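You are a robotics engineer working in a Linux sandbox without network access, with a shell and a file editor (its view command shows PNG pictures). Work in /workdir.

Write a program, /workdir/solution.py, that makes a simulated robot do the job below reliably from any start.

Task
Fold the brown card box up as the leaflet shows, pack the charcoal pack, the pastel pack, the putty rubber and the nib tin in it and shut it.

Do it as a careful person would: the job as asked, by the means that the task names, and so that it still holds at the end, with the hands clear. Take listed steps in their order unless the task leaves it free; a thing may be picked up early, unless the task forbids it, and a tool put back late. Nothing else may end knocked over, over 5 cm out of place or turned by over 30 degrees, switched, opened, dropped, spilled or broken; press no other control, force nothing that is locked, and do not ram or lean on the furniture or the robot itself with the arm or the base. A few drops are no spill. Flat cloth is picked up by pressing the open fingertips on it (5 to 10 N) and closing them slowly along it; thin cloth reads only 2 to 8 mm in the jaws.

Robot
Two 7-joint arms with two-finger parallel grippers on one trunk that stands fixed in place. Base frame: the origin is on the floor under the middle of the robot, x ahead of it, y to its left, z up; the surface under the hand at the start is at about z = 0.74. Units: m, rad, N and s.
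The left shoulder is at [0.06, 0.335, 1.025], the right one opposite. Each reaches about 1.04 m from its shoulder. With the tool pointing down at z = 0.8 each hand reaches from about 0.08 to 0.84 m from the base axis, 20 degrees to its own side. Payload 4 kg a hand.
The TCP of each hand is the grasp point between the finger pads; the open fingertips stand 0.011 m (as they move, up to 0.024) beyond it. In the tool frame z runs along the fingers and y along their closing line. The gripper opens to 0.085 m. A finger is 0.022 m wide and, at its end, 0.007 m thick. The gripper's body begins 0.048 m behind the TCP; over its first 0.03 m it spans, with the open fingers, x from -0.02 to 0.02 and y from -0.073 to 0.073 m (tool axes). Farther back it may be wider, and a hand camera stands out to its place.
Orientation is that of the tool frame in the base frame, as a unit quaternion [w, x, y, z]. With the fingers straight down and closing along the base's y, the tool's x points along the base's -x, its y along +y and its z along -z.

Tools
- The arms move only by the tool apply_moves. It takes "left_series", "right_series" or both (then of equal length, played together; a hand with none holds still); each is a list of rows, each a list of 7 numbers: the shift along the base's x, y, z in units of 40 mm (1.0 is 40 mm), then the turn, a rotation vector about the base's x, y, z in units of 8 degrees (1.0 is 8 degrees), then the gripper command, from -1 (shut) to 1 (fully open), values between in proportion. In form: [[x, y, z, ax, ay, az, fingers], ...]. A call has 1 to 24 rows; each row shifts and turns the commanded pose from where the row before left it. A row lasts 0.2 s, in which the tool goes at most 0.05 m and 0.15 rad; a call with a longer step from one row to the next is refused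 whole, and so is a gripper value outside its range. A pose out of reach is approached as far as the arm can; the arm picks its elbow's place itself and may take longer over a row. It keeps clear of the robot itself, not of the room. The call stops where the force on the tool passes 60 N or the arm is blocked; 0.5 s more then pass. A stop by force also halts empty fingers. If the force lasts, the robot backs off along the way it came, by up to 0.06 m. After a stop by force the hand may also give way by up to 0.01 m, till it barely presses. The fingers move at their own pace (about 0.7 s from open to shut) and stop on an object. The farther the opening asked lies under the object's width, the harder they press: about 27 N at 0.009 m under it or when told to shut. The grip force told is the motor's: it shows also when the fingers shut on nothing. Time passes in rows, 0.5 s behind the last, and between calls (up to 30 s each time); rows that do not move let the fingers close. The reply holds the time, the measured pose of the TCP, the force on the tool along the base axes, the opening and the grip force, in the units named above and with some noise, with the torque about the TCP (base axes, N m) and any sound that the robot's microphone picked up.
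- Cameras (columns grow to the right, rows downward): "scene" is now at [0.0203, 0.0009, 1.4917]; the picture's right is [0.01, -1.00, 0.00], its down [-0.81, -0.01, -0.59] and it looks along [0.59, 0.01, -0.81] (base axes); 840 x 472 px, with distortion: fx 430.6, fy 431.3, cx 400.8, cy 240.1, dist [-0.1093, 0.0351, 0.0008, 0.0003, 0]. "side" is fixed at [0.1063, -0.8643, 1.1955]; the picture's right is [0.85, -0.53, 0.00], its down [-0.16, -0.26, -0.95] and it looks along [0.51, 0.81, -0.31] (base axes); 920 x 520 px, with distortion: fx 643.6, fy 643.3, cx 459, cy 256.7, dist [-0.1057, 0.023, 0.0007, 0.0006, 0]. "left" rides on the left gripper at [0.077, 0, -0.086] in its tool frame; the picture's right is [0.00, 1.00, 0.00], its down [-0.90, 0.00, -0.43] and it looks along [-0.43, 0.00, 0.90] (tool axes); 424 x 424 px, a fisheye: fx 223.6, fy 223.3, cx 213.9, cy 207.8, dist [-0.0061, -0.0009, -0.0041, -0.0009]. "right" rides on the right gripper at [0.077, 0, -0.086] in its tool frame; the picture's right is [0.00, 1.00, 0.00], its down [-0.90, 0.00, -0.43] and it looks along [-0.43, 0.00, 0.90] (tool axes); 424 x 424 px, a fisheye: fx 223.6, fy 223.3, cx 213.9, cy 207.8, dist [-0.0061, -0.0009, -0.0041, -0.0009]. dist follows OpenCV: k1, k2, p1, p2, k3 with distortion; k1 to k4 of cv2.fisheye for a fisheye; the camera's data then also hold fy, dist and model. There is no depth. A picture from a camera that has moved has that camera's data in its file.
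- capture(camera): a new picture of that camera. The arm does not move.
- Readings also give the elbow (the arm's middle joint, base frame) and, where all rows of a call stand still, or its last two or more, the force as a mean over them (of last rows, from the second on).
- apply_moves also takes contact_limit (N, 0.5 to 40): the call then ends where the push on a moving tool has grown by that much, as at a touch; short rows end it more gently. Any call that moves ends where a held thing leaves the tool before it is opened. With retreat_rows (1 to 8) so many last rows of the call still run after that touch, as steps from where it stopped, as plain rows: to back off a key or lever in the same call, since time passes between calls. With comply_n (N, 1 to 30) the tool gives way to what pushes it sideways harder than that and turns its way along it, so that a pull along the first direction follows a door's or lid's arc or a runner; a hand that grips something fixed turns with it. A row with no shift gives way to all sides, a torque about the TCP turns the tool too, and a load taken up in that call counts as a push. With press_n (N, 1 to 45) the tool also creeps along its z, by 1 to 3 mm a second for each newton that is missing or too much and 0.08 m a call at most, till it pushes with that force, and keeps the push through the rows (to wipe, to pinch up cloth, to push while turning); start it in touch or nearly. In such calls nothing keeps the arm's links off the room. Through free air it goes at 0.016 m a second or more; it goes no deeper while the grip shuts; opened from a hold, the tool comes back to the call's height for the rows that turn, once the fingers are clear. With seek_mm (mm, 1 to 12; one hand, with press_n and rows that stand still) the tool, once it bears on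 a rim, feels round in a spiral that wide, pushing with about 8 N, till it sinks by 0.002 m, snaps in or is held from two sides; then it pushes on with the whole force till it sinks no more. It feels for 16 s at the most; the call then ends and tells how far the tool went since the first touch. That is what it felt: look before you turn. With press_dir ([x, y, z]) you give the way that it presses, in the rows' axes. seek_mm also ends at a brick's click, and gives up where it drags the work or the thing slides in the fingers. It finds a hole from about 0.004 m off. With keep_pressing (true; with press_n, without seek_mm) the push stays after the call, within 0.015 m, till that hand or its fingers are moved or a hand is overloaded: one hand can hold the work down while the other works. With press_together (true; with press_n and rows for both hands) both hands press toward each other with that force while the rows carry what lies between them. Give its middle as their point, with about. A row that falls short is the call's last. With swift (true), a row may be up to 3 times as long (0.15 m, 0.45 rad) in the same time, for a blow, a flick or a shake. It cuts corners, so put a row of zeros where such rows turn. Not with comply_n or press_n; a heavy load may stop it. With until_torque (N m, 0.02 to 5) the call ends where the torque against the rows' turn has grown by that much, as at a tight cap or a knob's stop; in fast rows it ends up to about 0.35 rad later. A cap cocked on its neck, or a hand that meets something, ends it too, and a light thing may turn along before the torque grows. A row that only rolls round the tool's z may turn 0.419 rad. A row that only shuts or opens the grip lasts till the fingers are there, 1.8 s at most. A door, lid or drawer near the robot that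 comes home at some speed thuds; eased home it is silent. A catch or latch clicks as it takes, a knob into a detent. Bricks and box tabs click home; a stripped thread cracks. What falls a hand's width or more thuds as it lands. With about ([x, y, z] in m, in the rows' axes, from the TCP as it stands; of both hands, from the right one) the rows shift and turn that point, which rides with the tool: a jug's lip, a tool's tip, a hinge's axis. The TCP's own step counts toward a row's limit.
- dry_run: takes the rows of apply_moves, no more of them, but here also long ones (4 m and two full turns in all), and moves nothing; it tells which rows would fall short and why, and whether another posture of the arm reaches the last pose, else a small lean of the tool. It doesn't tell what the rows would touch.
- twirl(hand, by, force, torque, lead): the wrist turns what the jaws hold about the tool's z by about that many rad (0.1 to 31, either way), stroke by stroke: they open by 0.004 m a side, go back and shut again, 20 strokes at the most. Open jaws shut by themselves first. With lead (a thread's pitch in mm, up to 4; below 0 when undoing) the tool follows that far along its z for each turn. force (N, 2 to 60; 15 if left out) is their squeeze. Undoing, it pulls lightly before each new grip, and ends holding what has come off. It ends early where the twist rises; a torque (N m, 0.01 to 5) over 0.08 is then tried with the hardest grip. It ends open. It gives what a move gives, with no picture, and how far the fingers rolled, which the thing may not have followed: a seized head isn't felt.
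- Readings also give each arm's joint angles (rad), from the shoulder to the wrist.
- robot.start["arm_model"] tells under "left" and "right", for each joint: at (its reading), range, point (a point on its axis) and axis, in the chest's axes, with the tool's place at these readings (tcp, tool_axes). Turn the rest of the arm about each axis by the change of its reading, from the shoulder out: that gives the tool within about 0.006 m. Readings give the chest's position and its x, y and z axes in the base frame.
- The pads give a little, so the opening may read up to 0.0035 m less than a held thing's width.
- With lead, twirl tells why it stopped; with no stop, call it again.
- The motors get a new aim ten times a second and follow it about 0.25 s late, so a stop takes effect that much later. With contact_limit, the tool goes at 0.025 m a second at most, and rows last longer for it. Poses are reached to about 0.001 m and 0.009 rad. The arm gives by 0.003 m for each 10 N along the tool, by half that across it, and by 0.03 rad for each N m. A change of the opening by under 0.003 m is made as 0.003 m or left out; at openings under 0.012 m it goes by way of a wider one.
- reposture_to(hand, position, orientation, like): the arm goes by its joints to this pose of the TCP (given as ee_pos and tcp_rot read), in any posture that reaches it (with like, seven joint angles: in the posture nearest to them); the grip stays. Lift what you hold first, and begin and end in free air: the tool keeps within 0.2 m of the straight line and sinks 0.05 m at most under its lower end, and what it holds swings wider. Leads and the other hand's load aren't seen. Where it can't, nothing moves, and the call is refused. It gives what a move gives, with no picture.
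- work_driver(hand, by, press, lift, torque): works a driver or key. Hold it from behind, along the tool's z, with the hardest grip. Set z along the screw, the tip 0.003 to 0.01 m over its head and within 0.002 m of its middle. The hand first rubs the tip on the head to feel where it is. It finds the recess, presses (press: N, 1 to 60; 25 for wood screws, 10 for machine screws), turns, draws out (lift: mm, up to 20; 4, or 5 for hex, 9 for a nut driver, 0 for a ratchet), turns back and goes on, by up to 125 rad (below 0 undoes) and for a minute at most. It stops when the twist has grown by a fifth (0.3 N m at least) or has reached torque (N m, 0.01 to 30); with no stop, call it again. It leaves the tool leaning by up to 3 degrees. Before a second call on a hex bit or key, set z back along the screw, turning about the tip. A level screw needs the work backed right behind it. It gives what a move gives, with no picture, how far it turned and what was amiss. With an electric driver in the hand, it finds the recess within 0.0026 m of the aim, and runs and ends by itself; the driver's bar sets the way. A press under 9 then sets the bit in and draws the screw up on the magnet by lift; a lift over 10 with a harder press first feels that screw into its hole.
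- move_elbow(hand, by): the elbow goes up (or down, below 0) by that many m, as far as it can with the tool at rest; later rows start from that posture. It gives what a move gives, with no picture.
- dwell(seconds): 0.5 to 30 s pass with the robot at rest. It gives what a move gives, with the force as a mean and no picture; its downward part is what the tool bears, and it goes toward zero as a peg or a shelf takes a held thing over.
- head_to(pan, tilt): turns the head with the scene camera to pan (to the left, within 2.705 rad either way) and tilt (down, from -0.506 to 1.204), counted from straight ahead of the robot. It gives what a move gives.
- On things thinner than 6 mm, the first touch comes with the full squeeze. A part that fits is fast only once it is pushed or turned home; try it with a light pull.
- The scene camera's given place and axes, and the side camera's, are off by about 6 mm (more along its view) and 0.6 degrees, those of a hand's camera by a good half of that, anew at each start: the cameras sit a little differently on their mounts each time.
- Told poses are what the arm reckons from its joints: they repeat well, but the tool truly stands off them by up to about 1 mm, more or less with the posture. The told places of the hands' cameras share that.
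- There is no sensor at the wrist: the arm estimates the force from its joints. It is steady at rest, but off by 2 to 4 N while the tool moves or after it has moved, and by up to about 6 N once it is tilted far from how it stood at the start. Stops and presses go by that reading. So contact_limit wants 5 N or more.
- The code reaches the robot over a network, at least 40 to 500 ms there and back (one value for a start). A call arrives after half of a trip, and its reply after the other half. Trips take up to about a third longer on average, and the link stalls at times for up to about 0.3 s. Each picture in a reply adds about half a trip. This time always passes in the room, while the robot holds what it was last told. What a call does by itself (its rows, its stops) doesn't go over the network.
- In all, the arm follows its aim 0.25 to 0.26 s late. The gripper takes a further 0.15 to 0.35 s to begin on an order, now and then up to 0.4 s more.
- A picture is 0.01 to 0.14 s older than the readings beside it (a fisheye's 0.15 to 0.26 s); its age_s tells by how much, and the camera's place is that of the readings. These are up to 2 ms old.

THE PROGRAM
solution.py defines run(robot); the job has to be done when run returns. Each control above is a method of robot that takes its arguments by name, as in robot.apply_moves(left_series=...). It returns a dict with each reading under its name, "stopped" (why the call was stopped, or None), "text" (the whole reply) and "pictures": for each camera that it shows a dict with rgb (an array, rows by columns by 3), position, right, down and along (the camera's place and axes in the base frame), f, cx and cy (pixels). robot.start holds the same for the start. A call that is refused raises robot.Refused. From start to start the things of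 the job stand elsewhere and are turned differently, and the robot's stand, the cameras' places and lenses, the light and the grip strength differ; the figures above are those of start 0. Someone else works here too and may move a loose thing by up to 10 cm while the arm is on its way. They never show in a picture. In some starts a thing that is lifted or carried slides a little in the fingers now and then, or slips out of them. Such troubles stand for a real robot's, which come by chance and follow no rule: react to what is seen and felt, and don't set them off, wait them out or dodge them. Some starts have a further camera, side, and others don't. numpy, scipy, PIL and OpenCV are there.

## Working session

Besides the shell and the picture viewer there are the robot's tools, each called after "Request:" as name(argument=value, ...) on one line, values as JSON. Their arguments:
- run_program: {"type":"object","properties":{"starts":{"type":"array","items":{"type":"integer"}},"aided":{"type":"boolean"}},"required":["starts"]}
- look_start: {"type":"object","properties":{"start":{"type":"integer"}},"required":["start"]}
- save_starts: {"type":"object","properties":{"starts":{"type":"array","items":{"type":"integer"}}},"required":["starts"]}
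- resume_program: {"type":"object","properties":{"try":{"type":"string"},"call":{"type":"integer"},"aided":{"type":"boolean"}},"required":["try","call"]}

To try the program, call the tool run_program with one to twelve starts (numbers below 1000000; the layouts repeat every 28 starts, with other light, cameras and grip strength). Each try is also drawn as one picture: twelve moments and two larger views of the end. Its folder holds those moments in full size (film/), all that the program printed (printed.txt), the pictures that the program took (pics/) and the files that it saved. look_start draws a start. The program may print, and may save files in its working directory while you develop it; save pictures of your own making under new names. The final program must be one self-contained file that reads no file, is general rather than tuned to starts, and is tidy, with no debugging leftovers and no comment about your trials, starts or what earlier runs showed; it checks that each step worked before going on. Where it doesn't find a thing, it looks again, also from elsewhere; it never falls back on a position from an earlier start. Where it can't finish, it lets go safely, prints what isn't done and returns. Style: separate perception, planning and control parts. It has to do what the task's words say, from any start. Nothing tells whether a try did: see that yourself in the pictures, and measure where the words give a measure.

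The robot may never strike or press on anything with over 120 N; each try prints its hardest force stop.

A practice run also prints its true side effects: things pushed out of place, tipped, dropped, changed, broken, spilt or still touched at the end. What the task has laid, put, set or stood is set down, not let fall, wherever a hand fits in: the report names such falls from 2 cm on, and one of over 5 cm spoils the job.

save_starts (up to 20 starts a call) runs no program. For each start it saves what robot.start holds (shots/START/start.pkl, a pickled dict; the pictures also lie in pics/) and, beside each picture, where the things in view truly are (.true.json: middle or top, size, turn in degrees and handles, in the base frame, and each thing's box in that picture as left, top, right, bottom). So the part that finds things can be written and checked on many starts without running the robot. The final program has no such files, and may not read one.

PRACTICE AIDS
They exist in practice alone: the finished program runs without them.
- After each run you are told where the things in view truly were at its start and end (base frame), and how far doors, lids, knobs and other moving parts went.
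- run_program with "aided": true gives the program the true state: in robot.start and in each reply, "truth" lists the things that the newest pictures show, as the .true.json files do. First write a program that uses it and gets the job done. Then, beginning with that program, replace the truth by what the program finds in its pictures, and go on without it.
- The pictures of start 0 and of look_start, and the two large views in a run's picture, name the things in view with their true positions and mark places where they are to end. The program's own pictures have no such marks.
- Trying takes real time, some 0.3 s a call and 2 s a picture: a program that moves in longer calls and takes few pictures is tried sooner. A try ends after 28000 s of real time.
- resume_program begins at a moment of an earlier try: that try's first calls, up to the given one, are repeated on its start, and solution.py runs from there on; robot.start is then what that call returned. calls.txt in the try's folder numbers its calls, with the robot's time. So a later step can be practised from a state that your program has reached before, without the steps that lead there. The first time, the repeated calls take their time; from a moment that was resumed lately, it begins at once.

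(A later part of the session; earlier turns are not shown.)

Request:
run_program(starts=[0,1,4,7,8,10,13,14,15,16,17,18], aided=true)

```text
start 0: the program ran to its end; ended at 1495 s after 525 calls; force stops 0; side effects: none; picture: runs/044_start0/film.png
truly, at the start (base frame, m): brown card box middle [0.567, 0.183, 0.741], turned 38.0 degrees; charcoal pack middle [0.645, -0.137, 0.757], turned -78.0 degrees; brown card box inside top [0.566, 0.184, 0.743], turned 38.0 degrees; pastel pack middle [0.576, -0.148, 0.757], turned -80.0 degrees; putty rubber middle [0.506, -0.159, 0.756], turned -82.0 degrees; nib tin middle [0.437, -0.169, 0.757], turned -81.0 degrees; goods board middle [0.538, -0.154, 0.744], turned -81.0 degrees; brown card box left back ear middle [0.415, 0.19, 0.741], turned to 0.0 degrees (shut 90.0, open 0.0); brown card box left side middle [0.476, 0.112, 0.741], turned to 0.0 degrees (shut 90.0, open 0.0); box leaflet middle [0.862, -0.276, 0.873], turned -85.0 degrees; brown card box back wall middle [0.505, 0.262, 0.741], turned to -0.0 degrees (shut 90.0, open 0.0); brown card box left lid wing middle [0.362, 0.274, 0.741], turned to 0.0 degrees (shut 90.0, open 0.0); brown card box lid middle [0.446, 0.336, 0.741], turned to 0.0 degrees (shut 90.0, open 0.0); brown card box left front ear middle [0.54, 0.031, 0.741], turned to -0.0 degrees (shut 90.0, open 0.0); brown card box front wall middle [0.629, 0.104, 0.741], turned to -0.0 degrees (shut 90.0, open 0.0); brown card box wall top middle [0.646, 0.083, 0.741], turned to -0.0 degrees (shut 90.0, open 0.0)
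truly, at the end (base frame, m): brown card box middle [0.443, 0.136, 0.741], turned 10.0 degrees; charcoal pack middle [0.436, 0.141, 0.752], turned -79.0 degrees; brown card box inside top [0.442, 0.138, 0.743], turned 10.0 degrees; pastel pack middle [0.393, 0.133, 0.752], turned -80.0 degrees; putty rubber middle [0.494, 0.121, 0.751], turned -81.0 degrees; nib tin middle [0.487, 0.172, 0.752], turned -102.0 degrees; brown card box back wall middle [0.43, 0.213, 0.765], turned to 87.5 degrees (shut 90.0, open 0.0); brown card box right back ear middle [0.495, 0.22, 0.765], turned to 89.7 degrees (shut 90.0, open 0.0); brown card box left back ear middle [0.366, 0.198, 0.765], turned to 89.6 degrees (shut 90.0, open 0.0); brown card box lid middle [0.442, 0.143, 0.785], turned to 95.1 degrees (shut 90.0, open 0.0); goods board middle [0.538, -0.154, 0.744], turned -81.0 degrees; brown card box right lid wing middle [0.527, 0.156, 0.767], turned to 93.5 degrees (shut 90.0, open 0.0); brown card box left lid wing middle [0.358, 0.127, 0.767], turned to 94.9 degrees (shut 90.0, open 0.0); brown card box right side middle [0.533, 0.152, 0.765], turned to 89.7 degrees (shut 90.0, open 0.0); brown card box left side middle [0.352, 0.121, 0.765], turned to 89.7 degrees (shut 90.0, open 0.0); brown card box wall top middle [0.455, 0.064, 0.789], turned to 78.6 degrees (shut 90.0, open 0.0)
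truly, parts that move: brown card box left back ear turns from 90 (shut) to 0 (open) degrees: 0 at the start, -18.9 to 157.9 on the way, 89.6 at the end; brown card box left side turns from 90 (shut) to 0 (open) degrees: 0 at the start, 0 to 142.9 on the way, 89.7 at the end; brown card box back wall turns from 90 (shut) to 0 (open) degrees: -0 at the start, -0.9 to 90.6 on the way, 87.5 at the end; brown card box left lid wing turns from 90 (shut) to 0 (open) degrees: 0 at the start, 0 to 160.8 on the way, 94.9 at the end; brown card box lid turns from 90 (shut) to 0 (open) degrees: 0 at the start, -1.1 to 95.2 on the way, 95.1 at the end; brown card box left front ear turns from 90 (shut) to 0 (open) degrees: -0 at the start, -18.9 to 161 on the way, 89.6 at the end; brown card box front wall turns from 90 (shut) to 0 (open) degrees: -0 at the start, -0 to 90.9 on the way, 89.5 at the end; brown card box wall top turns from 90 (shut) to 0 (open) degrees: -0 at the start, -0 to 82.9 on the way, 78.6 at the end
DONE 525 1544

start 1: the program ran to its end; ended at 1282 s after 510 calls; force stops 0; side effects: none; picture: runs/044_start1/film.png
truly, at the start (base frame, m): brown card box middle [0.501, 0.274, 0.741], turned -40.0 degrees; charcoal pack middle [0.595, -0.031, 0.757], turned -51.0 degrees; brown card box inside top [0.503, 0.275, 0.743], turned -40.0 degrees; pastel pack middle [0.538, -0.072, 0.757], turned -53.0 degrees; putty rubber middle [0.481, -0.112, 0.756], turned -55.0 degrees; nib tin middle [0.424, -0.153, 0.757], turned -54.0 degrees; brown card box back wall middle [0.566, 0.351, 0.741], turned to -0.0 degrees (shut 90.0, open 0.0); brown card box right back ear middle [0.654, 0.277, 0.741], turned to 0.0 degrees (shut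 90.0, open 0.0); brown card box right side middle [0.59, 0.2, 0.741], turned to 0.0 degrees (shut 90.0, open 0.0); brown card box left back ear middle [0.477, 0.424, 0.741], turned to 0.0 degrees (shut 90.0, open 0.0); brown card box left side middle [0.413, 0.348, 0.741], turned to 0.0 degrees (shut 90.0, open 0.0); brown card box lid middle [0.627, 0.424, 0.741], turned to 0.0 degrees (shut 90.0, open 0.0); brown card box front wall middle [0.437, 0.197, 0.741], turned to -0.0 degrees (shut 90.0, open 0.0); brown card box right lid wing middle [0.709, 0.359, 0.741], turned to 0.0 degrees (shut 90.0, open 0.0); brown card box left lid wing middle [0.548, 0.493, 0.741], turned to 0.0 degrees (shut 90.0, open 0.0); brown card box wall top middle [0.42, 0.177, 0.741], turned to -0.0 degrees (shut 90.0, open 0.0)
truly, at the end (base frame, m): brown card box middle [0.462, 0.142, 0.741], turned -10.0 degrees; charcoal pack middle [0.459, 0.147, 0.752], turned -98.0 degrees; brown card box inside top [0.463, 0.144, 0.743], turned -10.0 degrees; pastel pack middle [0.414, 0.155, 0.752], turned -98.0 degrees; putty rubber middle [0.507, 0.112, 0.751], turned -99.0 degrees; nib tin middle [0.517, 0.163, 0.752], turned -93.0 degrees; brown card box left back ear middle [0.41, 0.225, 0.765], turned to 89.5 degrees (shut 90.0, open 0.0); brown card box back wall middle [0.475, 0.218, 0.765], turned to 87.5 degrees (shut 90.0, open 0.0); brown card box left lid wing middle [0.379, 0.161, 0.767], turned to 94.7 degrees (shut 90.0, open 0.0); brown card box right back ear middle [0.539, 0.203, 0.765], turned to 89.6 degrees (shut 90.0, open 0.0); brown card box lid middle [0.464, 0.149, 0.785], turned to 95.1 degrees (shut 90.0, open 0.0); brown card box left side middle [0.372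, 0.157, 0.765], turned to 89.7 degrees (shut 90.0, open 0.0); goods board middle [0.507, -0.094, 0.744], turned -54.0 degrees; brown card box right lid wing middle [0.548, 0.132, 0.767], turned to 94.5 degrees (shut 90.0, open 0.0); brown card box right side middle [0.553, 0.127, 0.765], turned to 89.7 degrees (shut 90.0, open 0.0); brown card box wall top middle [0.45, 0.069, 0.789], turned to 81.9 degrees (shut 90.0, open 0.0)
truly, parts that move: brown card box back wall turns from 90 (shut) to 0 (open) degrees: -0 at the start, -0.9 to 90.6 on the way, 87.5 at the end; brown card box right back ear turns from 90 (shut) to 0 (open) degrees: 0 at the start, -24.1 to 159.6 on the way, 89.6 at the end; brown card box right side turns from 90 (shut) to 0 (open) degrees: 0 at the start, 0 to 144.8 on the way, 89.7 at the end; brown card box left back ear turns from 90 (shut) to 0 (open) degrees: 0 at the start, -26.5 to 157.7 on the way, 89.5 at the end; brown card box left side turns from 90 (shut) to 0 (open) degrees: 0 at the start, 0 to 145.6 on the way, 89.7 at the end; brown card box lid turns from 90 (shut) to 0 (open) degrees: 0 at the start, -1 to 95.2 on the way, 95.1 at the end; brown card box front wall turns from 90 (shut) to 0 (open) degrees: -0 at the start, -0 to 90.7 on the way, 89.4 at the end; brown card box right lid wing turns from 90 (shut) to 0 (open) degrees: 0 at the start, 0 to 160.1 on the way, 94.5 at the end
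Trying to raise both sides: the right hand is 25 mm off its aim and feels 1 N.
DONE 510 1344

start 4: the program ran to its end; ended at 1263 s after 494 calls; force stops 0; side effects: none; picture: runs/044_start4/film.png
truly, at the start (base frame, m): brown card box middle [0.503, 0.227, 0.741], turned -105.0 degrees; charcoal pack middle [0.567, -0.249, 0.757], turned 168.0 degrees; brown card box inside top [0.505, 0.226, 0.743], turned -105.0 degrees; pastel pack middle [0.586, -0.182, 0.757], turned 166.0 degrees; putty rubber middle [0.605, -0.114, 0.756], turned 163.0 degrees; nib tin middle [0.624, -0.047, 0.757], turned 164.0 degrees; brown card box left side middle [0.534, 0.338, 0.741], turned to 0.0 degrees (shut 90.0, open 0.0); brown card box back wall middle [0.6, 0.2, 0.741], turned to -0.0 degrees (shut 90.0, open 0.0); brown card box front wall middle [0.407, 0.254, 0.741], turned to -0.0 degrees (shut 90.0, open 0.0); brown card box left back ear middle [0.63, 0.311, 0.741], turned to 0.0 degrees (shut 90.0, open 0.0); brown card box left front ear middle [0.435, 0.365, 0.741], turned to -0.0 degrees (shut 90.0, open 0.0); brown card box wall top middle [0.381, 0.261, 0.741], turned to -0.0 degrees (shut 90.0, open 0.0); brown card box right side middle [0.473, 0.116, 0.741], turned to 0.0 degrees (shut 90.0, open 0.0); brown card box inner wall middle [0.355, 0.268, 0.741], turned to 0.0 degrees (shut 90.0, open 0.0); brown card box right back ear middle [0.569, 0.09, 0.741], turned to 0.0 degrees (shut 90.0, open 0.0); brown card box right front ear middle [0.374, 0.143, 0.741], turned to -0.0 degrees (shut 90.0, open 0.0)
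truly, at the end (base frame, m): brown card box middle [0.404, 0.17, 0.741], turned -3.0 degrees; charcoal pack middle [0.396, 0.174, 0.752], turned 90.0 degrees; brown card box inside top [0.404, 0.172, 0.743], turned -3.0 degrees; pastel pack middle [0.352, 0.179, 0.752], turned 86.0 degrees; putty rubber middle [0.45, 0.147, 0.751], turned 87.0 degrees; nib tin middle [0.453, 0.197, 0.752], turned 132.0 degrees; brown card box back wall middle [0.407, 0.248, 0.765], turned to 87.5 degrees (shut 90.0, open 0.0); brown card box left back ear middle [0.342, 0.247, 0.765], turned to 89.5 degrees (shut 90.0, open 0.0); brown card box right back ear middle [0.472, 0.241, 0.765], turned to 89.6 degrees (shut 90.0, open 0.0); brown card box lid middle [0.404, 0.177, 0.785], turned to 95.1 degrees (shut 90.0, open 0.0); brown card box left lid wing middle [0.319, 0.179, 0.767], turned to 95.2 degrees (shut 90.0, open 0.0); brown card box left side middle [0.312, 0.175, 0.765], turned to 89.7 degrees (shut 90.0, open 0.0); brown card box right lid wing middle [0.49, 0.171, 0.767], turned to 93.0 degrees (shut 90.0, open 0.0); brown card box right side middle [0.495, 0.166, 0.765], turned to 89.7 degrees (shut 90.0, open 0.0); brown card box wall top middle [0.4, 0.097, 0.789], turned to 85.2 degrees (shut 90.0, open 0.0); goods board middle [0.595, -0.148, 0.744], turned 164.0 degrees
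truly, parts that move: brown card box left side turns from 90 (shut) to 0 (open) degrees: 0 at the start, 0 to 144.8 on the way, 89.7 at the end; brown card box back wall turns from 90 (shut) to 0 (open) degrees: -0 at the start, -0.9 to 90.6 on the way, 87.5 at the end; brown card box front wall turns from 90 (shut) to 0 (open) degrees: -0 at the start, -0 to 90.7 on the way, 89.4 at the end; brown card box left back ear turns from 90 (shut) to 0 (open) degrees: 0 at the start, -24.3 to 157.3 on the way, 89.5 at the end; brown card box left front ear turns from 90 (shut) to 0 (open) degrees: -0 at the start, -24.3 to 158.7 on the way, 89.6 at the end; brown card box wall top turns from 90 (shut) to 0 (open) degrees: -0 at the start, -0 to 90.4 on the way, 85.2 at the end; brown card box right side turns from 90 (shut) to 0 (open) degrees: 0 at the start, 0 to 145.5 on the way, 89.7 at the end; brown card box inner wall turns from 90 (shut) to 0 (open) degrees: 0 at the start, 0 to 126.4 on the way, 94.2 at the end
DONE 494 1313

start 7: the program ran to its end; ended at 1423 s after 514 calls; force stops 0; side effects: none; picture: runs/044_start7/film.png
truly, at the start (base frame, m): brown card box middle [0.383, 0.016, 0.741], turned -34.0 degrees; charcoal pack middle [0.554, -0.386, 0.757], turned -131.0 degrees; brown card box inside top [0.384, 0.017, 0.743], turned -34.0 degrees; pastel pack middle [0.504, -0.337, 0.757], turned -133.0 degrees; putty rubber middle [0.454, -0.288, 0.756], turned -135.0 degrees; nib tin middle [0.404, -0.239, 0.757], turned -134.0 degrees; brown card box front wall middle [0.327, -0.067, 0.741], turned to -0.0 degrees (shut 90.0, open 0.0); brown card box wall top middle [0.311, -0.089, 0.741], turned to -0.0 degrees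 (shut 90.0, open 0.0); brown card box right front ear middle [0.42, -0.133, 0.741], turned to -0.0 degrees (shut 90.0, open 0.0); brown card box inner wall middle [0.297, -0.111, 0.741], turned to 0.0 degrees (shut 90.0, open 0.0); brown card box right side middle [0.478, -0.049, 0.741], turned to 0.0 degrees (shut 90.0, open 0.0); brown card box left front ear middle [0.23, -0.004, 0.741], turned to -0.0 degrees (shut 90.0, open 0.0); brown card box left side middle [0.288, 0.081, 0.741], turned to 0.0 degrees (shut 90.0, open 0.0); brown card box back wall middle [0.44, 0.099, 0.741], turned to -0.0 degrees (shut 90.0, open 0.0); brown card box right back ear middle [0.534, 0.034, 0.741], turned to 0.0 degrees (shut 90.0, open 0.0); goods board middle [0.477, -0.31, 0.744], turned -134.0 degrees
truly, at the end (base frame, m): brown card box middle [0.482, 0.097, 0.741], turned 0.0 degrees; charcoal pack middle [0.477, 0.097, 0.752], turned -89.0 degrees; brown card box inside top [0.482, 0.098, 0.743], turned 0.0 degrees; pastel pack middle [0.431, 0.101, 0.752], turned -90.0 degrees; putty rubber middle [0.53, 0.075, 0.751], turned -91.0 degrees; nib tin middle [0.532, 0.125, 0.752], turned -165.0 degrees; goods board middle [0.477, -0.31, 0.744], turned -134.0 degrees; yellow t-shirt middle [0.532, 0.584, 0.775], its own corners (two of the hem, then the upper outer ends) [[0.506, 0.644, 0.741], [0.554, 0.593, 0.741], [0.52, 0.481, 0.742], [0.492, 0.56, 0.741]], the middle of its top edge [0.511, 0.568, 0.817], 17% lying open; brown card box left back ear middle [0.417, 0.171, 0.765], turned to 89.5 degrees (shut 90.0, open 0.0); brown card box back wall middle [0.482, 0.174, 0.765], turned to 87.5 degrees (shut 90.0, open 0.0); brown card box right back ear middle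 [0.547, 0.17, 0.765], turned to 89.6 degrees (shut 90.0, open 0.0); brown card box lid middle [0.482, 0.104, 0.785], turned to 95.1 degrees (shut 90.0, open 0.0); brown card box left lid wing middle [0.396, 0.102, 0.767], turned to 94.9 degrees (shut 90.0, open 0.0); brown card box left side middle [0.39, 0.097, 0.765], turned to 89.7 degrees (shut 90.0, open 0.0); brown card box right lid wing middle [0.567, 0.101, 0.767], turned to 94.4 degrees (shut 90.0, open 0.0); brown card box right side middle [0.573, 0.096, 0.765], turned to 89.7 degrees (shut 90.0, open 0.0)
truly, parts that move: brown card box front wall turns from 90 (shut) to 0 (open) degrees: -0 at the start, -0 to 90.7 on the way, 89.6 at the end; brown card box wall top turns from 90 (shut) to 0 (open) degrees: -0 at the start, -0 to 82.4 on the way, 79.2 at the end; brown card box right front ear turns from 90 (shut) to 0 (open) degrees: -0 at the start, -26.8 to 158.4 on the way, 89.6 at the end; brown card box inner wall turns from 90 (shut) to 0 (open) degrees: 0 at the start, 0 to 128 on the way, 100.4 at the end; brown card box right side turns from 90 (shut) to 0 (open) degrees: 0 at the start, 0 to 145.7 on the way, 89.7 at the end; brown card box left front ear turns from 90 (shut) to 0 (open) degrees: -0 at the start, -27.9 to 161 on the way, 89.6 at the end; brown card box left side turns from 90 (shut) to 0 (open) degrees: 0 at the start, 0 to 146.6 on the way, 89.7 at the end; brown card box back wall turns from 90 (shut) to 0 (open) degrees: -0 at the start, -1.2 to 90.6 on the way, 87.5 at the end
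Trying to pack the charcoal pack: the right hand holds nothing.
DONE 514 1478

start 8: the program ran to its end; ended at 1458 s after 494 calls; force stops 0; side effects: none; picture: runs/044_start8/film.png
truly, at the start (base frame, m): brown card box middle [0.403, 0.019, 0.741], turned -30.0 degrees; charcoal pack middle [0.284, -0.287, 0.757], turned 86.0 degrees; brown card box inside top [0.404, 0.021, 0.743], turned -30.0 degrees; pastel pack middle [0.353, -0.296, 0.757], turned 84.0 degrees; putty rubber middle [0.423, -0.305, 0.756], turned 81.0 degrees; nib tin middle [0.492, -0.315, 0.757], turned 82.0 degrees; brown card box front wall middle [0.352, -0.067, 0.741], turned to -0.0 degrees (shut 90.0, open 0.0); brown card box wall top middle [0.339, -0.09, 0.741], turned to -0.0 degrees (shut 90.0, open 0.0); brown card box inner wall middle [0.325, -0.113, 0.741], turned to 0.0 degrees (shut 90.0, open 0.0); brown card box left side middle [0.304, 0.078, 0.741], turned to 0.0 degrees (shut 90.0, open 0.0); brown card box left front ear middle [0.252, -0.011, 0.741], turned to -0.0 degrees (shut 90.0, open 0.0); brown card box right side middle [0.502, -0.039, 0.741], turned to 0.0 degrees (shut 90.0, open 0.0); brown card box right front ear middle [0.45, -0.127, 0.741], turned to -0.0 degrees (shut 90.0, open 0.0); brown card box back wall middle [0.454, 0.106, 0.741], turned to -0.0 degrees (shut 90.0, open 0.0); brown card box left back ear middle [0.354, 0.163, 0.741], turned to 0.0 degrees (shut 90.0, open 0.0); brown card box right back ear middle [0.553, 0.047, 0.741], turned to 0.0 degrees (shut 90.0, open 0.0)
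truly, at the end (base frame, m): brown card box middle [0.481, 0.095, 0.741], turned 0.0 degrees; charcoal pack middle [0.475, 0.098, 0.752], turned 93.0 degrees; brown card box inside top [0.481, 0.097, 0.743], turned 0.0 degrees; pastel pack middle [0.431, 0.097, 0.752], turned 90.0 degrees; putty rubber middle [0.531, 0.072, 0.751], turned 91.0 degrees; nib tin middle [0.53, 0.124, 0.752], turned 53.0 degrees; goods board middle [0.394, -0.301, 0.744], turned 83.0 degrees; yellow t-shirt middle [0.531, 0.584, 0.775], its own corners (two of the hem, then the upper outer ends) [[0.507, 0.644, 0.741], [0.554, 0.593, 0.741], [0.512, 0.483, 0.745], [0.492, 0.56, 0.741]], the middle of its top edge [0.511, 0.568, 0.817], 17% lying open; brown card box left back ear middle [0.415, 0.168, 0.765], turned to 90.4 degrees (shut 90.0, open 0.0); brown card box back wall middle [0.481, 0.173, 0.765], turned to 87.5 degrees (shut 90.0, open 0.0); brown card box right back ear middle [0.546, 0.169, 0.765], turned to 90.3 degrees (shut 90.0, open 0.0); brown card box lid middle [0.481, 0.102, 0.786], turned to 94.5 degrees (shut 90.0, open 0.0); brown card box left lid wing middle [0.396, 0.099, 0.768], turned to 94.9 degrees (shut 90.0, open 0.0); brown card box left side middle [0.389, 0.095, 0.765], turned to 89.6 degrees (shut 90.0, open 0.0); brown card box right lid wing middle [0.567, 0.1, 0.768], turned to 93.3 degrees (shut 90.0, open 0.0); brown card box right side middle [0.573, 0.096, 0.765], turned to 89.6 degrees (shut 90.0, open 0.0)
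truly, parts that move: brown card box front wall turns from 90 (shut) to 0 (open) degrees: -0 at the start, -0 to 90.7 on the way, 89.6 at the end; brown card box wall top turns from 90 (shut) to 0 (open) degrees: -0 at the start, -0 to 83.1 on the way, 80.8 at the end; brown card box inner wall turns from 90 (shut) to 0 (open) degrees: 0 at the start, 0 to 126.8 on the way, 99.5 at the end; brown card box left side turns from 90 (shut) to 0 (open) degrees: 0 at the start, 0 to 144.8 on the way, 89.6 at the end; brown card box left front ear turns from 90 (shut) to 0 (open) degrees: -0 at the start, -24.2 to 159 on the way, 89.6 at the end; brown card box right side turns from 90 (shut) to 0 (open) degrees: 0 at the start, 0 to 145.3 on the way, 89.6 at the end; brown card box right front ear turns from 90 (shut) to 0 (open) degrees: -0 at the start, -25.6 to 159.9 on the way, 89.6 at the end; brown card box back wall turns from 90 (shut) to 0 (open) degrees: -0 at the start, -1.1 to 90.6 on the way, 87.5 at the end
DONE 494 1523

start 10: the program ran to its end; ended at 1416 s after 494 calls; force stops 0; side effects: none; picture: runs/044_start10/film.png
truly, at the start (base frame, m): brown card box middle [0.448, 0.204, 0.741], turned -109.0 degrees; charcoal pack middle [0.363, -0.029, 0.757], turned 29.0 degrees; brown card box inside top [0.45, 0.203, 0.743], turned -109.0 degrees; pastel pack middle [0.393, -0.092, 0.757], turned 27.0 degrees; putty rubber middle [0.423, -0.156, 0.756], turned 24.0 degrees; nib tin middle [0.453, -0.219, 0.757], turned 25.0 degrees; brown card box back wall middle [0.543, 0.171, 0.741], turned to -0.0 degrees (shut 90.0, open 0.0); brown card box left back ear middle [0.579, 0.28, 0.741], turned to 0.0 degrees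 (shut 90.0, open 0.0); brown card box right back ear middle [0.505, 0.063, 0.741], turned to 0.0 degrees (shut 90.0, open 0.0); brown card box lid middle [0.633, 0.141, 0.741], turned to 0.0 degrees (shut 90.0, open 0.0); brown card box left side middle [0.485, 0.313, 0.741], turned to 0.0 degrees (shut 90.0, open 0.0); brown card box right side middle [0.411, 0.095, 0.741], turned to 0.0 degrees (shut 90.0, open 0.0); goods board middle [0.41, -0.127, 0.744], turned 25.0 degrees; brown card box front wall middle [0.353, 0.236, 0.741], turned to -0.0 degrees (shut 90.0, open 0.0); brown card box left lid wing middle [0.669, 0.239, 0.741], turned to 0.0 degrees (shut 90.0, open 0.0); brown card box right lid wing middle [0.602, 0.04, 0.741], turned to 0.0 degrees (shut 90.0, open 0.0)
truly, at the end (base frame, m): brown card box middle [0.499, 0.107, 0.741], turned -11.0 degrees; charcoal pack middle [0.496, 0.11, 0.752], turned 81.0 degrees; brown card box inside top [0.5, 0.109, 0.743], turned -11.0 degrees; pastel pack middle [0.451, 0.119, 0.752], turned 80.0 degrees; putty rubber middle [0.544, 0.076, 0.751], turned 79.0 degrees; nib tin middle [0.556, 0.127, 0.752], turned -16.0 degrees; brown card box left back ear middle [0.449, 0.191, 0.765], turned to 89.5 degrees (shut 90.0, open 0.0); goods board middle [0.41, -0.127, 0.744], turned 25.0 degrees; brown card box back wall middle [0.514, 0.183, 0.765], turned to 87.5 degrees (shut 90.0, open 0.0); brown card box left lid wing middle [0.417, 0.127, 0.767], turned to 96.1 degrees (shut 90.0, open 0.0); brown card box left side middle [0.409, 0.124, 0.765], turned to 89.7 degrees (shut 90.0, open 0.0); brown card box lid middle [0.501, 0.114, 0.785], turned to 95.1 degrees (shut 90.0, open 0.0); brown card box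 right back ear middle [0.577, 0.167, 0.765], turned to 89.6 degrees (shut 90.0, open 0.0); brown card box right lid wing middle [0.585, 0.096, 0.767], turned to 94.0 degrees (shut 90.0, open 0.0); brown card box left front ear middle [0.425, 0.046, 0.765], turned to 89.6 degrees (shut 90.0, open 0.0); yellow t-shirt middle [0.582, 0.734, 0.775], its own corners (two of the hem, then the upper outer ends) [[0.556, 0.794, 0.741], [0.604, 0.743, 0.741], [0.57, 0.631, 0.742], [0.542, 0.71, 0.741]], the middle of its top edge [0.561, 0.719, 0.817], 17% lying open
truly, parts that move: brown card box back wall turns from 90 (shut) to 0 (open) degrees: -0 at the start, -0.9 to 90.6 on the way, 87.5 at the end; brown card box left back ear turns from 90 (shut) to 0 (open) degrees: 0 at the start, -25.4 to 158.3 on the way, 89.5 at the end; brown card box right back ear turns from 90 (shut) to 0 (open) degrees: 0 at the start, -23.6 to 156.9 on the way, 89.6 at the end; brown card box lid turns from 90 (shut) to 0 (open) degrees: 0 at the start, -0.9 to 95.1 on the way, 95.1 at the end; brown card box left side turns from 90 (shut) to 0 (open) degrees: 0 at the start, 0 to 145.2 on the way, 89.7 at the end; brown card box right side turns from 90 (shut) to 0 (open) degrees: 0 at the start, 0 to 144.6 on the way, 89.7 at the end; brown card box front wall turns from 90 (shut) to 0 (open) degrees: -0 at the start, -0 to 90.7 on the way, 89.4 at the end; brown card box left lid wing turns from 90 (shut) to 0 (open) degrees: 0 at the start, 0 to 162.8 on the way, 96.1 at the end
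DONE 494 1447

start 13: the program ran to its end; ended at 1301 s after 495 calls; force stops 0; side effects: none; picture: runs/044_start13/film.png
truly, at the start (base frame, m): brown card box middle [0.441, 0.159, 0.741], turned -85.0 degrees; charcoal pack middle [0.53, -0.096, 0.757], turned -65.0 degrees; brown card box inside top [0.442, 0.159, 0.743], turned -85.0 degrees; pastel pack middle [0.465, -0.122, 0.757], turned -67.0 degrees; putty rubber middle [0.4, -0.148, 0.756], turned -69.0 degrees; nib tin middle [0.335, -0.174, 0.757], turned -68.0 degrees; brown card box back wall middle [0.54, 0.167, 0.741], turned to -0.0 degrees (shut 90.0, open 0.0); brown card box right back ear middle [0.549, 0.052, 0.741], turned to 0.0 degrees (shut 90.0, open 0.0); brown card box right side middle [0.45, 0.044, 0.741], turned to 0.0 degrees (shut 90.0, open 0.0); brown card box lid middle [0.635, 0.175, 0.741], turned to 0.0 degrees (shut 90.0, open 0.0); brown card box right lid wing middle [0.646, 0.07, 0.741], turned to 0.0 degrees (shut 90.0, open 0.0); brown card box left back ear middle [0.531, 0.282, 0.741], turned to 0.0 degrees (shut 90.0, open 0.0); goods board middle [0.43, -0.136, 0.744], turned -68.0 degrees; brown card box left side middle [0.431, 0.274, 0.741], turned to 0.0 degrees (shut 90.0, open 0.0); brown card box left lid wing middle [0.63, 0.28, 0.741], turned to 0.0 degrees (shut 90.0, open 0.0); brown card box front wall middle [0.341, 0.151, 0.741], turned to -0.0 degrees (shut 90.0, open 0.0)
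truly, at the end (base frame, m): brown card box middle [0.474, 0.128, 0.741], turned -10.0 degrees; charcoal pack middle [0.47, 0.132, 0.752], turned -99.0 degrees; brown card box inside top [0.474, 0.13, 0.743], turned -10.0 degrees; pastel pack middle [0.425, 0.142, 0.752], turned -101.0 degrees; putty rubber middle [0.517, 0.099, 0.751], turned -99.0 degrees; nib tin middle [0.528, 0.151, 0.752], turned -108.0 degrees; brown card box left back ear middle [0.423, 0.212, 0.765], turned to 89.5 degrees (shut 90.0, open 0.0); brown card box back wall middle [0.487, 0.204, 0.765], turned to 87.5 degrees (shut 90.0, open 0.0); goods board middle [0.431, -0.135, 0.744], turned -68.0 degrees; brown card box left lid wing middle [0.391, 0.147, 0.767], turned to 96.2 degrees (shut 90.0, open 0.0); brown card box left side middle [0.384, 0.144, 0.765], turned to 89.7 degrees (shut 90.0, open 0.0); brown card box right back ear middle [0.551, 0.189, 0.765], turned to 89.6 degrees (shut 90.0, open 0.0); brown card box lid middle [0.475, 0.135, 0.785], turned to 95.1 degrees (shut 90.0, open 0.0); brown card box right lid wing middle [0.56, 0.118, 0.767], turned to 91.9 degrees (shut 90.0, open 0.0); brown card box right side middle [0.564, 0.112, 0.765], turned to 89.7 degrees (shut 90.0, open 0.0); brown card box left front ear middle [0.4, 0.066, 0.765], turned to 89.6 degrees (shut 90.0, open 0.0)
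truly, parts that move: brown card box back wall turns from 90 (shut) to 0 (open) degrees: -0 at the start, -1 to 90.6 on the way, 87.5 at the end; brown card box right back ear turns from 90 (shut) to 0 (open) degrees: 0 at the start, -26.1 to 158.4 on the way, 89.6 at the end; brown card box right side turns from 90 (shut) to 0 (open) degrees: 0 at the start, 0 to 145.5 on the way, 89.7 at the end; brown card box lid turns from 90 (shut) to 0 (open) degrees: 0 at the start, -1.2 to 95.2 on the way, 95.1 at the end; brown card box right lid wing turns from 90 (shut) to 0 (open) degrees: 0 at the start, 0 to 156.1 on the way, 91.9 at the end; brown card box left back ear turns from 90 (shut) to 0 (open) degrees: 0 at the start, -27.9 to 158.1 on the way, 89.5 at the end; brown card box left side turns from 90 (shut) to 0 (open) degrees: 0 at the start, 0 to 146.6 on the way, 89.7 at the end; brown card box left lid wing turns from 90 (shut) to 0 (open) degrees: 0 at the start, 0 to 163.4 on the way, 96.2 at the end
DONE 495 1388

start 14: the program ran to its end; ended at 1400 s after 499 calls; force stops 0; side effects: none; picture: runs/044_start14/film.png
truly, at the start (base frame, m): brown card box middle [0.388, 0.213, 0.741], turned -45.0 degrees; charcoal pack middle [0.55, -0.192, 0.757], turned -116.0 degrees; brown card box inside top [0.389, 0.214, 0.743], turned -45.0 degrees; pastel pack middle [0.489, -0.157, 0.757], turned -118.0 degrees; putty rubber middle [0.428, -0.123, 0.756], turned -121.0 degrees; nib tin middle [0.367, -0.088, 0.757], turned -120.0 degrees; brown card box back wall middle [0.459, 0.284, 0.741], turned to -0.0 degrees (shut 90.0, open 0.0); goods board middle [0.456, -0.138, 0.744], turned -120.0 degrees; brown card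 box right back ear middle [0.54, 0.202, 0.741], turned to 0.0 degrees (shut 90.0, open 0.0); brown card box lid middle [0.526, 0.351, 0.741], turned to 0.0 degrees (shut 90.0, open 0.0); brown card box right lid wing middle [0.602, 0.279, 0.741], turned to 0.0 degrees (shut 90.0, open 0.0); brown card box right side middle [0.47, 0.131, 0.741], turned to 0.0 degrees (shut 90.0, open 0.0); brown card box left back ear middle [0.377, 0.364, 0.741], turned to 0.0 degrees (shut 90.0, open 0.0); brown card box left lid wing middle [0.453, 0.427, 0.741], turned to 0.0 degrees (shut 90.0, open 0.0); brown card box left side middle [0.306, 0.294, 0.741], turned to 0.0 degrees (shut 90.0, open 0.0); brown card box lid flap middle [0.589, 0.415, 0.741], turned to 0.0 degrees (shut 90.0, open 0.0)
truly, at the end (base frame, m): brown card box middle [0.484, 0.118, 0.741], turned 0.0 degrees; charcoal pack middle [0.479, 0.122, 0.752], turned -88.0 degrees; brown card box inside top [0.484, 0.12, 0.743], turned 0.0 degrees; pastel pack middle [0.437, 0.119, 0.752], turned -88.0 degrees; putty rubber middle [0.534, 0.099, 0.751], turned -90.0 degrees; nib tin middle [0.534, 0.147, 0.752], turned -152.0 degrees; brown card box left back ear middle [0.418, 0.191, 0.765], turned to 90.2 degrees (shut 90.0, open 0.0); brown card box back wall middle [0.484, 0.196, 0.765], turned to 87.5 degrees (shut 90.0, open 0.0); goods board middle [0.456, -0.138, 0.744], turned -120.0 degrees; brown card box right back ear middle [0.549, 0.191, 0.765], turned to 90.0 degrees (shut 90.0, open 0.0); brown card box lid middle [0.484, 0.125, 0.785], turned to 95.1 degrees (shut 90.0, open 0.0); brown card box left lid wing middle [0.398, 0.123, 0.767], turned to 93.4 degrees (shut 90.0, open 0.0);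 brown card box left side middle [0.392, 0.118, 0.765], turned to 89.7 degrees (shut 90.0, open 0.0); brown card box right lid wing middle [0.569, 0.123, 0.767], turned to 95.1 degrees (shut 90.0, open 0.0); brown card box right side middle [0.575, 0.118, 0.765], turned to 89.7 degrees (shut 90.0, open 0.0); yellow t-shirt middle [0.532, 0.734, 0.775], its own corners (two of the hem, then the upper outer ends) [[0.507, 0.794, 0.741], [0.554, 0.743, 0.741], [0.52, 0.63, 0.742], [0.492, 0.71, 0.741]], the middle of its top edge [0.511, 0.718, 0.817], 17% lying open
truly, parts that move: brown card box back wall turns from 90 (shut) to 0 (open) degrees: -0 at the start, -0.9 to 91.1 on the way, 87.5 at the end; brown card box right back ear turns from 90 (shut) to 0 (open) degrees: 0 at the start, -21.2 to 157.3 on the way, 90 at the end; brown card box lid turns from 90 (shut) to 0 (open) degrees: 0 at the start, -1.1 to 95.1 on the way, 95.1 at the end; brown card box right lid wing turns from 90 (shut) to 0 (open) degrees: 0 at the start, 0 to 160.3 on the way, 95.1 at the end; brown card box right side turns from 90 (shut) to 0 (open) degrees: 0 at the start, 0 to 143.7 on the way, 89.7 at the end; brown card box left back ear turns from 90 (shut) to 0 (open) degrees: 0 at the start, -27.6 to 156.8 on the way, 90.2 at the end; brown card box left lid wing turns from 90 (shut) to 0 (open) degrees: 0 at the start, 0 to 157.8 on the way, 93.4 at the end; brown card box left side turns from 90 (shut) to 0 (open) degrees: 0 at the start, 0 to 146 on the way, 89.7 at the end
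DONE 499 1453

start 15: the program ran to its end; ended at 1287 s after 498 calls; force stops 0; side effects: none; picture: runs/044_start15/film.png
truly, at the start (base frame, m): brown card box middle [0.51, 0.106, 0.741], turned -96.0 degrees; charcoal pack middle [0.438, -0.133, 0.757], turned 32.0 degrees; brown card box inside top [0.512, 0.106, 0.743], turned -96.0 degrees; pastel pack middle [0.471, -0.195, 0.757], turned 29.0 degrees; putty rubber middle [0.503, -0.256, 0.756], turned 27.0 degrees; nib tin middle [0.536, -0.318, 0.757], turned 28.0 degrees; brown card box back wall middle [0.61, 0.096, 0.741], turned to -0.0 degrees (shut 90.0, open 0.0); goods board middle [0.488, -0.228, 0.744], turned 28.0 degrees; brown card box right side middle [0.498, -0.008, 0.741], turned to 0.0 degrees (shut 90.0, open 0.0); brown card box left side middle [0.522, 0.221, 0.741], turned to 0.0 degrees (shut 90.0, open 0.0); brown card box front wall middle [0.41, 0.117, 0.741], turned to -0.0 degrees (shut 90.0, open 0.0); brown card box right back ear middle [0.597, -0.018, 0.741], turned to 0.0 degrees (shut 90.0, open 0.0); brown card box left back ear middle [0.621, 0.21, 0.741], turned to 0.0 degrees (shut 90.0, open 0.0); brown card box wall top middle [0.384, 0.119, 0.741], turned to -0.0 degrees (shut 90.0, open 0.0); brown card box right front ear middle [0.396, 0.003, 0.741], turned to -0.0 degrees (shut 90.0, open 0.0); brown card box lid middle [0.704, 0.086, 0.741], turned to 0.0 degrees (shut 90.0, open 0.0)
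truly, at the end (base frame, m): brown card box middle [0.481, 0.107, 0.741], turned -11.0 degrees; charcoal pack middle [0.476, 0.113, 0.752], turned 80.0 degrees; brown card box inside top [0.481, 0.109, 0.743], turned -11.0 degrees; pastel pack middle [0.432, 0.121, 0.752], turned 79.0 degrees; putty rubber middle [0.523, 0.078, 0.751], turned 79.0 degrees; nib tin middle [0.534, 0.126, 0.752], turned -13.0 degrees; goods board middle [0.488, -0.227, 0.744], turned 28.0 degrees; brown card box left back ear middle [0.43, 0.191, 0.765], turned to 89.4 degrees (shut 90.0, open 0.0); brown card box back wall middle [0.495, 0.183, 0.765], turned to 87.5 degrees (shut 90.0, open 0.0); brown card box left lid wing middle [0.398, 0.127, 0.767], turned to 95.0 degrees (shut 90.0, open 0.0); yellow t-shirt middle [0.582, 0.634, 0.775], its own corners (two of the hem, then the upper outer ends) [[0.556, 0.694, 0.741], [0.604, 0.643, 0.741], [0.57, 0.531, 0.742], [0.542, 0.61, 0.741]], the middle of its top edge [0.561, 0.619, 0.817], 17% lying open; brown card box left side middle [0.391, 0.124, 0.765], turned to 89.7 degrees (shut 90.0, open 0.0); brown card box right back ear middle [0.558, 0.167, 0.765], turned to 89.5 degrees (shut 90.0, open 0.0); brown card box lid middle [0.482, 0.114, 0.785], turned to 95.1 degrees (shut 90.0, open 0.0); brown card box right lid wing middle [0.566, 0.096, 0.767], turned to 92.5 degrees (shut 90.0, open 0.0); brown card box right side middle [0.571, 0.09, 0.765], turned to 89.7 degrees (shut 90.0, open 0.0)
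truly, parts that move: brown card box back wall turns from 90 (shut) to 0 (open) degrees: -0 at the start, -1.1 to 90.6 on the way, 87.5 at the end; brown card box right side turns from 90 (shut) to 0 (open) degrees: 0 at the start, 0 to 145.1 on the way, 89.7 at the end; brown card box left side turns from 90 (shut) to 0 (open) degrees: 0 at the start, 0 to 146.6 on the way, 89.7 at the end; brown card box front wall turns from 90 (shut) to 0 (open) degrees: -0 at the start, -0 to 90.7 on the way, 89.4 at the end; brown card box right back ear turns from 90 (shut) to 0 (open) degrees: 0 at the start, -25.1 to 158.8 on the way, 89.5 at the end; brown card box left back ear turns from 90 (shut) to 0 (open) degrees: 0 at the start, -27.9 to 159.7 on the way, 89.4 at the end; brown card box wall top turns from 90 (shut) to 0 (open) degrees: -0 at the start, -0 to 88.1 on the way, 83 at the end; brown card box right front ear turns from 90 (shut) to 0 (open) degrees: -0 at the start, -25.2 to 158.4 on the way, 89.6 at the end
DONE 498 1361

start 16: the program ran to its end; ended at 1367 s after 526 calls; force stops 0; side effects: none; picture: runs/044_start16/film.png
truly, at the start (base frame, m): brown card box middle [0.514, 0.025, 0.741], turned -80.0 degrees; charcoal pack middle [0.597, -0.196, 0.757], turned -73.0 degrees; brown card box inside top [0.516, 0.026, 0.743], turned -80.0 degrees; pastel pack middle [0.529, -0.212, 0.757], turned -75.0 degrees; putty rubber middle [0.461, -0.228, 0.756], turned -78.0 degrees; nib tin middle [0.393, -0.244, 0.757], turned -77.0 degrees; goods board middle [0.492, -0.221, 0.744], turned -77.0 degrees; brown card box left side middle [0.493, 0.139, 0.741], turned to 0.0 degrees (shut 90.0, open 0.0); brown card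 box left front ear middle [0.393, 0.12, 0.741], turned to -0.0 degrees (shut 90.0, open 0.0); brown card box front wall middle [0.416, 0.007, 0.741], turned to -0.0 degrees (shut 90.0, open 0.0); brown card box wall top middle [0.389, 0.002, 0.741], turned to -0.0 degrees (shut 90.0, open 0.0); brown card box inner wall middle [0.363, -0.002, 0.741], turned to 0.0 degrees (shut 90.0, open 0.0); brown card box left back ear middle [0.592, 0.156, 0.741], turned to 0.0 degrees (shut 90.0, open 0.0); brown card box right side middle [0.535, -0.088, 0.741], turned to 0.0 degrees (shut 90.0, open 0.0); brown card box back wall middle [0.613, 0.043, 0.741], turned to -0.0 degrees (shut 90.0, open 0.0); brown card box right front ear middle [0.434, -0.106, 0.741], turned to -0.0 degrees (shut 90.0, open 0.0)
truly, at the end (base frame, m): brown card box middle [0.482, 0.103, 0.741], turned -11.0 degrees; charcoal pack middle [0.479, 0.107, 0.752], turned -99.0 degrees; brown card box inside top [0.483, 0.104, 0.743], turned -11.0 degrees; pastel pack middle [0.434, 0.116, 0.752], turned -101.0 degrees; putty rubber middle [0.527, 0.072, 0.751], turned -101.0 degrees; nib tin middle [0.537, 0.12, 0.752], turned -117.0 degrees; goods board middle [0.492, -0.221, 0.744], turned -77.0 degrees; yellow t-shirt middle [0.531, 0.584, 0.775], its own corners (two of the hem, then the upper outer ends) [[0.506, 0.644, 0.741], [0.554, 0.593, 0.741], [0.506, 0.486, 0.745], [0.492, 0.56, 0.741]], the middle of its top edge [0.51, 0.569, 0.817], 17% lying open; brown card box left back ear middle [0.432, 0.187, 0.765], turned to 89.5 degrees (shut 90.0, open 0.0); brown card box back wall middle [0.497, 0.179, 0.765], turned to 87.5 degrees (shut 90.0, open 0.0); brown card box left lid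 wing middle [0.399, 0.123, 0.767], turned to 94.8 degrees (shut 90.0, open 0.0); brown card box left side middle [0.392, 0.12, 0.765], turned to 89.7 degrees (shut 90.0, open 0.0); brown card box right back ear middle [0.56, 0.163, 0.765], turned to 89.6 degrees (shut 90.0, open 0.0); brown card box lid middle [0.484, 0.11, 0.785], turned to 95.1 degrees (shut 90.0, open 0.0); brown card box right lid wing middle [0.568, 0.091, 0.767], turned to 92.2 degrees (shut 90.0, open 0.0); brown card box wall top middle [0.469, 0.031, 0.789], turned to 80.4 degrees (shut 90.0, open 0.0)
truly, parts that move: brown card box left side turns from 90 (shut) to 0 (open) degrees: 0 at the start, 0 to 146.6 on the way, 89.7 at the end; brown card box left front ear turns from 90 (shut) to 0 (open) degrees: -0 at the start, -27.9 to 159 on the way, 89.6 at the end; brown card box front wall turns from 90 (shut) to 0 (open) degrees: -0 at the start, -0 to 90.7 on the way, 89.5 at the end; brown card box wall top turns from 90 (shut) to 0 (open) degrees: -0 at the start, -0 to 83.8 on the way, 80.4 at the end; brown card box inner wall turns from 90 (shut) to 0 (open) degrees: 0 at the start, 0 to 126.7 on the way, 99 at the end; brown card box left back ear turns from 90 (shut) to 0 (open) degrees: 0 at the start, -27.9 to 156.8 on the way, 89.5 at the end; brown card box right side turns from 90 (shut) to 0 (open) degrees: 0 at the start, 0 to 144.8 on the way, 89.7 at the end; brown card box back wall turns from 90 (shut) to 0 (open) degrees: -0 at the start, -1.1 to 91.3 on the way, 87.5 at the end
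Trying to fold the four ears in: the right hand is 5 mm off its aim and feels 9 N.
Trying to pack the putty rubber: the right hand holds nothing.
DONE 526 1448

start 17: the program ran to its end; ended at 1375 s after 512 calls; force stops 0; side effects: none; picture: runs/044_start17/film.png
truly, at the start (base frame, m): brown card box middle [0.559, 0.111, 0.741], turned -41.0 degrees; charcoal pack middle [0.538, -0.341, 0.757], turned -140.0 degrees; brown card box inside top [0.56, 0.113, 0.743], turned -41.0 degrees; pastel pack middle [0.496, -0.285, 0.757], turned -142.0 degrees; putty rubber middle [0.455, -0.228, 0.756], turned -145.0 degrees; nib tin middle [0.413, -0.172, 0.757], turned -144.0 degrees; goods board middle [0.474, -0.254, 0.744], turned -144.0 degrees; brown card box front wall middle [0.494, 0.035, 0.741], turned to -0.0 degrees (shut 90.0, open 0.0); brown card box wall top middle [0.476, 0.015, 0.741], turned to -0.0 degrees (shut 90.0, open 0.0); brown card box inner wall middle [0.459, -0.005, 0.741], turned to 0.0 degrees (shut 90.0, open 0.0); brown card box right side middle [0.646, 0.036, 0.741], turned to 0.0 degrees (shut 90.0, open 0.0); brown card box right front ear middle [0.58, -0.041, 0.741], turned to -0.0 degrees (shut 90.0, open 0.0); brown card box left side middle [0.472, 0.186, 0.741], turned to 0.0 degrees (shut 90.0, open 0.0); brown card box left front ear middle [0.405, 0.109, 0.741], turned to -0.0 degrees (shut 90.0, open 0.0); brown card box back wall middle [0.624, 0.187, 0.741], turned to -0.0 degrees (shut 90.0, open 0.0); brown card box right back ear middle [0.711, 0.112, 0.741], turned to 0.0 degrees (shut 90.0, open 0.0)
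truly, at the end (base frame, m): brown card box middle [0.427, 0.159, 0.741], turned -1.0 degrees; charcoal pack middle [0.423, 0.162, 0.752], turned -89.0 degrees; brown card box inside top [0.427, 0.16, 0.743], turned -1.0 degrees; pastel pack middle [0.378, 0.163, 0.752], turned -92.0 degrees; putty rubber middle [0.477, 0.135, 0.751], turned -92.0 degrees; nib tin middle [0.479, 0.186, 0.752], turned -175.0 degrees; goods board middle [0.474, -0.254, 0.744], turned -144.0 degrees; brown card box back wall middle [0.429, 0.235, 0.765], turned to 89.9 degrees (shut 90.0, open 0.0); brown card box left back ear middle [0.364, 0.234, 0.765], turned to 89.6 degrees (shut 90.0, open 0.0); brown card box right back ear middle [0.494, 0.231, 0.765], turned to 89.6 degrees (shut 90.0, open 0.0); brown card box lid middle [0.427, 0.164, 0.785], turned to 92.8 degrees (shut 90.0, open 0.0); brown card box left lid wing middle [0.342, 0.164, 0.767], turned to 96.2 degrees (shut 90.0, open 0.0); brown card box left side middle [0.336, 0.161, 0.765], turned to 89.5 degrees (shut 90.0, open 0.0); brown card box right lid wing middle [0.511, 0.16, 0.767], turned to 99.7 degrees (shut 90.0, open 0.0); brown card box right side middle [0.519, 0.156, 0.765], turned to 89.5 degrees (shut 90.0, open 0.0); brown card box wall top middle [0.425, 0.085, 0.789], turned to 81.3 degrees (shut 90.0, open 0.0)
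truly, parts that move: brown card box front wall turns from 90 (shut) to 0 (open) degrees: -0 at the start, -0 to 90.7 on the way, 89.5 at the end; brown card box wall top turns from 90 (shut) to 0 (open) degrees: -0 at the start, -0 to 83.4 on the way, 81.3 at the end; brown card box inner wall turns from 90 (shut) to 0 (open) degrees: 0 at the start, 0 to 126.8 on the way, 99 at the end; brown card box right side turns from 90 (shut) to 0 (open) degrees: 0 at the start, 0 to 146.6 on the way, 89.5 at the end; brown card box right front ear turns from 90 (shut) to 0 (open) degrees: -0 at the start, -27.9 to 159.7 on the way, 89.6 at the end; brown card box left side turns from 90 (shut) to 0 (open) degrees: 0 at the start, 0 to 145 on the way, 89.5 at the end; brown card box left front ear turns from 90 (shut) to 0 (open) degrees: -0 at the start, -24.8 to 159.1 on the way, 89.6 at the end; brown card box back wall turns from 90 (shut) to 0 (open) degrees: -0 at the start, -1 to 90.6 on the way, 89.9 at the end
Trying to fold the four ears in: stopped in row 13 (right hand): the force on the tool changed by as much as was asked; the commanded pose now lies on the row's line, as far along as the tool got.
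DONE 512 1461

start 18: the program ran to its end; ended at 1319 s after 494 calls; force stops 0; side effects: none; picture: runs/044_start18/film.png
truly, at the start (base frame, m): brown card box middle [0.473, 0.219, 0.741], turned 17.0 degrees; charcoal pack middle [0.68, -0.141, 0.757], turned -86.0 degrees; brown card box inside top [0.473, 0.22, 0.743], turned 17.0 degrees; pastel pack middle [0.61, -0.141, 0.757], turned -89.0 degrees; putty rubber middle [0.54, -0.141, 0.756], turned -91.0 degrees; nib tin middle [0.47, -0.141, 0.757], turned -90.0 degrees; brown card box front wall middle [0.503, 0.123, 0.741], turned to -0.0 degrees (shut 90.0, open 0.0); brown card box wall top middle [0.511, 0.097, 0.741], turned to -0.0 degrees (shut 90.0, open 0.0); brown card box right front ear middle [0.614, 0.155, 0.741], turned to -0.0 degrees (shut 90.0, open 0.0); brown card box inner wall middle [0.519, 0.072, 0.741], turned to 0.0 degrees (shut 90.0, open 0.0); brown card box right side middle [0.583, 0.253, 0.741], turned to 0.0 degrees (shut 90.0, open 0.0); goods board middle [0.572, -0.141, 0.744], turned -90.0 degrees; brown card box left front ear middle [0.394, 0.087, 0.741], turned to -0.0 degrees (shut 90.0, open 0.0); brown card box left side middle [0.363, 0.184, 0.741], turned to 0.0 degrees (shut 90.0, open 0.0); brown card box back wall middle [0.444, 0.314, 0.741], turned to -0.0 degrees (shut 90.0, open 0.0); brown card box right back ear middle [0.554, 0.348, 0.741], turned to 0.0 degrees (shut 90.0, open 0.0)
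truly, at the end (base frame, m): brown card box middle [0.484, 0.114, 0.741], turned -10.0 degrees; charcoal pack middle [0.479, 0.119, 0.752], turned -98.0 degrees; brown card box inside top [0.484, 0.116, 0.743], turned -10.0 degrees; pastel pack middle [0.434, 0.128, 0.752], turned -101.0 degrees; putty rubber middle [0.527, 0.083, 0.751], turned -100.0 degrees; nib tin middle [0.538, 0.134, 0.752], turned -131.0 degrees; brown card box left back ear middle [0.432, 0.198, 0.765], turned to 89.4 degrees (shut 90.0, open 0.0); brown card box back wall middle [0.497, 0.191, 0.765], turned to 87.5 degrees (shut 90.0, open 0.0); brown card box left lid wing middle [0.4, 0.134, 0.767], turned to 94.6 degrees (shut 90.0, open 0.0); brown card box left side middle [0.393, 0.131, 0.765], turned to 89.7 degrees (shut 90.0, open 0.0); brown card box right back ear middle [0.561, 0.175, 0.765], turned to 89.6 degrees (shut 90.0, open 0.0); brown card box lid middle [0.485, 0.121, 0.785], turned to 95.1 degrees (shut 90.0, open 0.0); goods board middle [0.573, -0.141, 0.744], turned -90.0 degrees; brown card box right lid wing middle [0.569, 0.104, 0.767], turned to 92.6 degrees (shut 90.0, open 0.0); brown card box right side middle [0.574, 0.098, 0.765], turned to 89.7 degrees (shut 90.0, open 0.0); brown card box left front ear middle [0.409, 0.053, 0.765], turned to 89.6 degrees (shut 90.0, open 0.0)
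truly, parts that move: brown card box front wall turns from 90 (shut) to 0 (open) degrees: -0 at the start, -0 to 90.8 on the way, 89.5 at the end; brown card box wall top turns from 90 (shut) to 0 (open) degrees: -0 at the start, -0 to 85 on the way, 79.4 at the end; brown card box right front ear turns from 90 (shut) to 0 (open) degrees: -0 at the start, -23 to 158.6 on the way, 89.6 at the end; brown card box inner wall turns from 90 (shut) to 0 (open) degrees: 0 at the start, 0 to 124.5 on the way, 99.6 at the end; brown card box right side turns from 90 (shut) to 0 (open) degrees: 0 at the start, 0 to 144.3 on the way, 89.7 at the end; brown card box left front ear turns from 90 (shut) to 0 (open) degrees: -0 at the start, -20.4 to 158.9 on the way, 89.6 at the end; brown card box left side turns from 90 (shut) to 0 (open) degrees: 0 at the start, 0 to 143.4 on the way, 89.7 at the end; brown card box back wall turns from 90 (shut) to 0 (open) degrees: -0 at the start, -1 to 90.5 on the way, 87.5 at the end
DONE 494 1397
```

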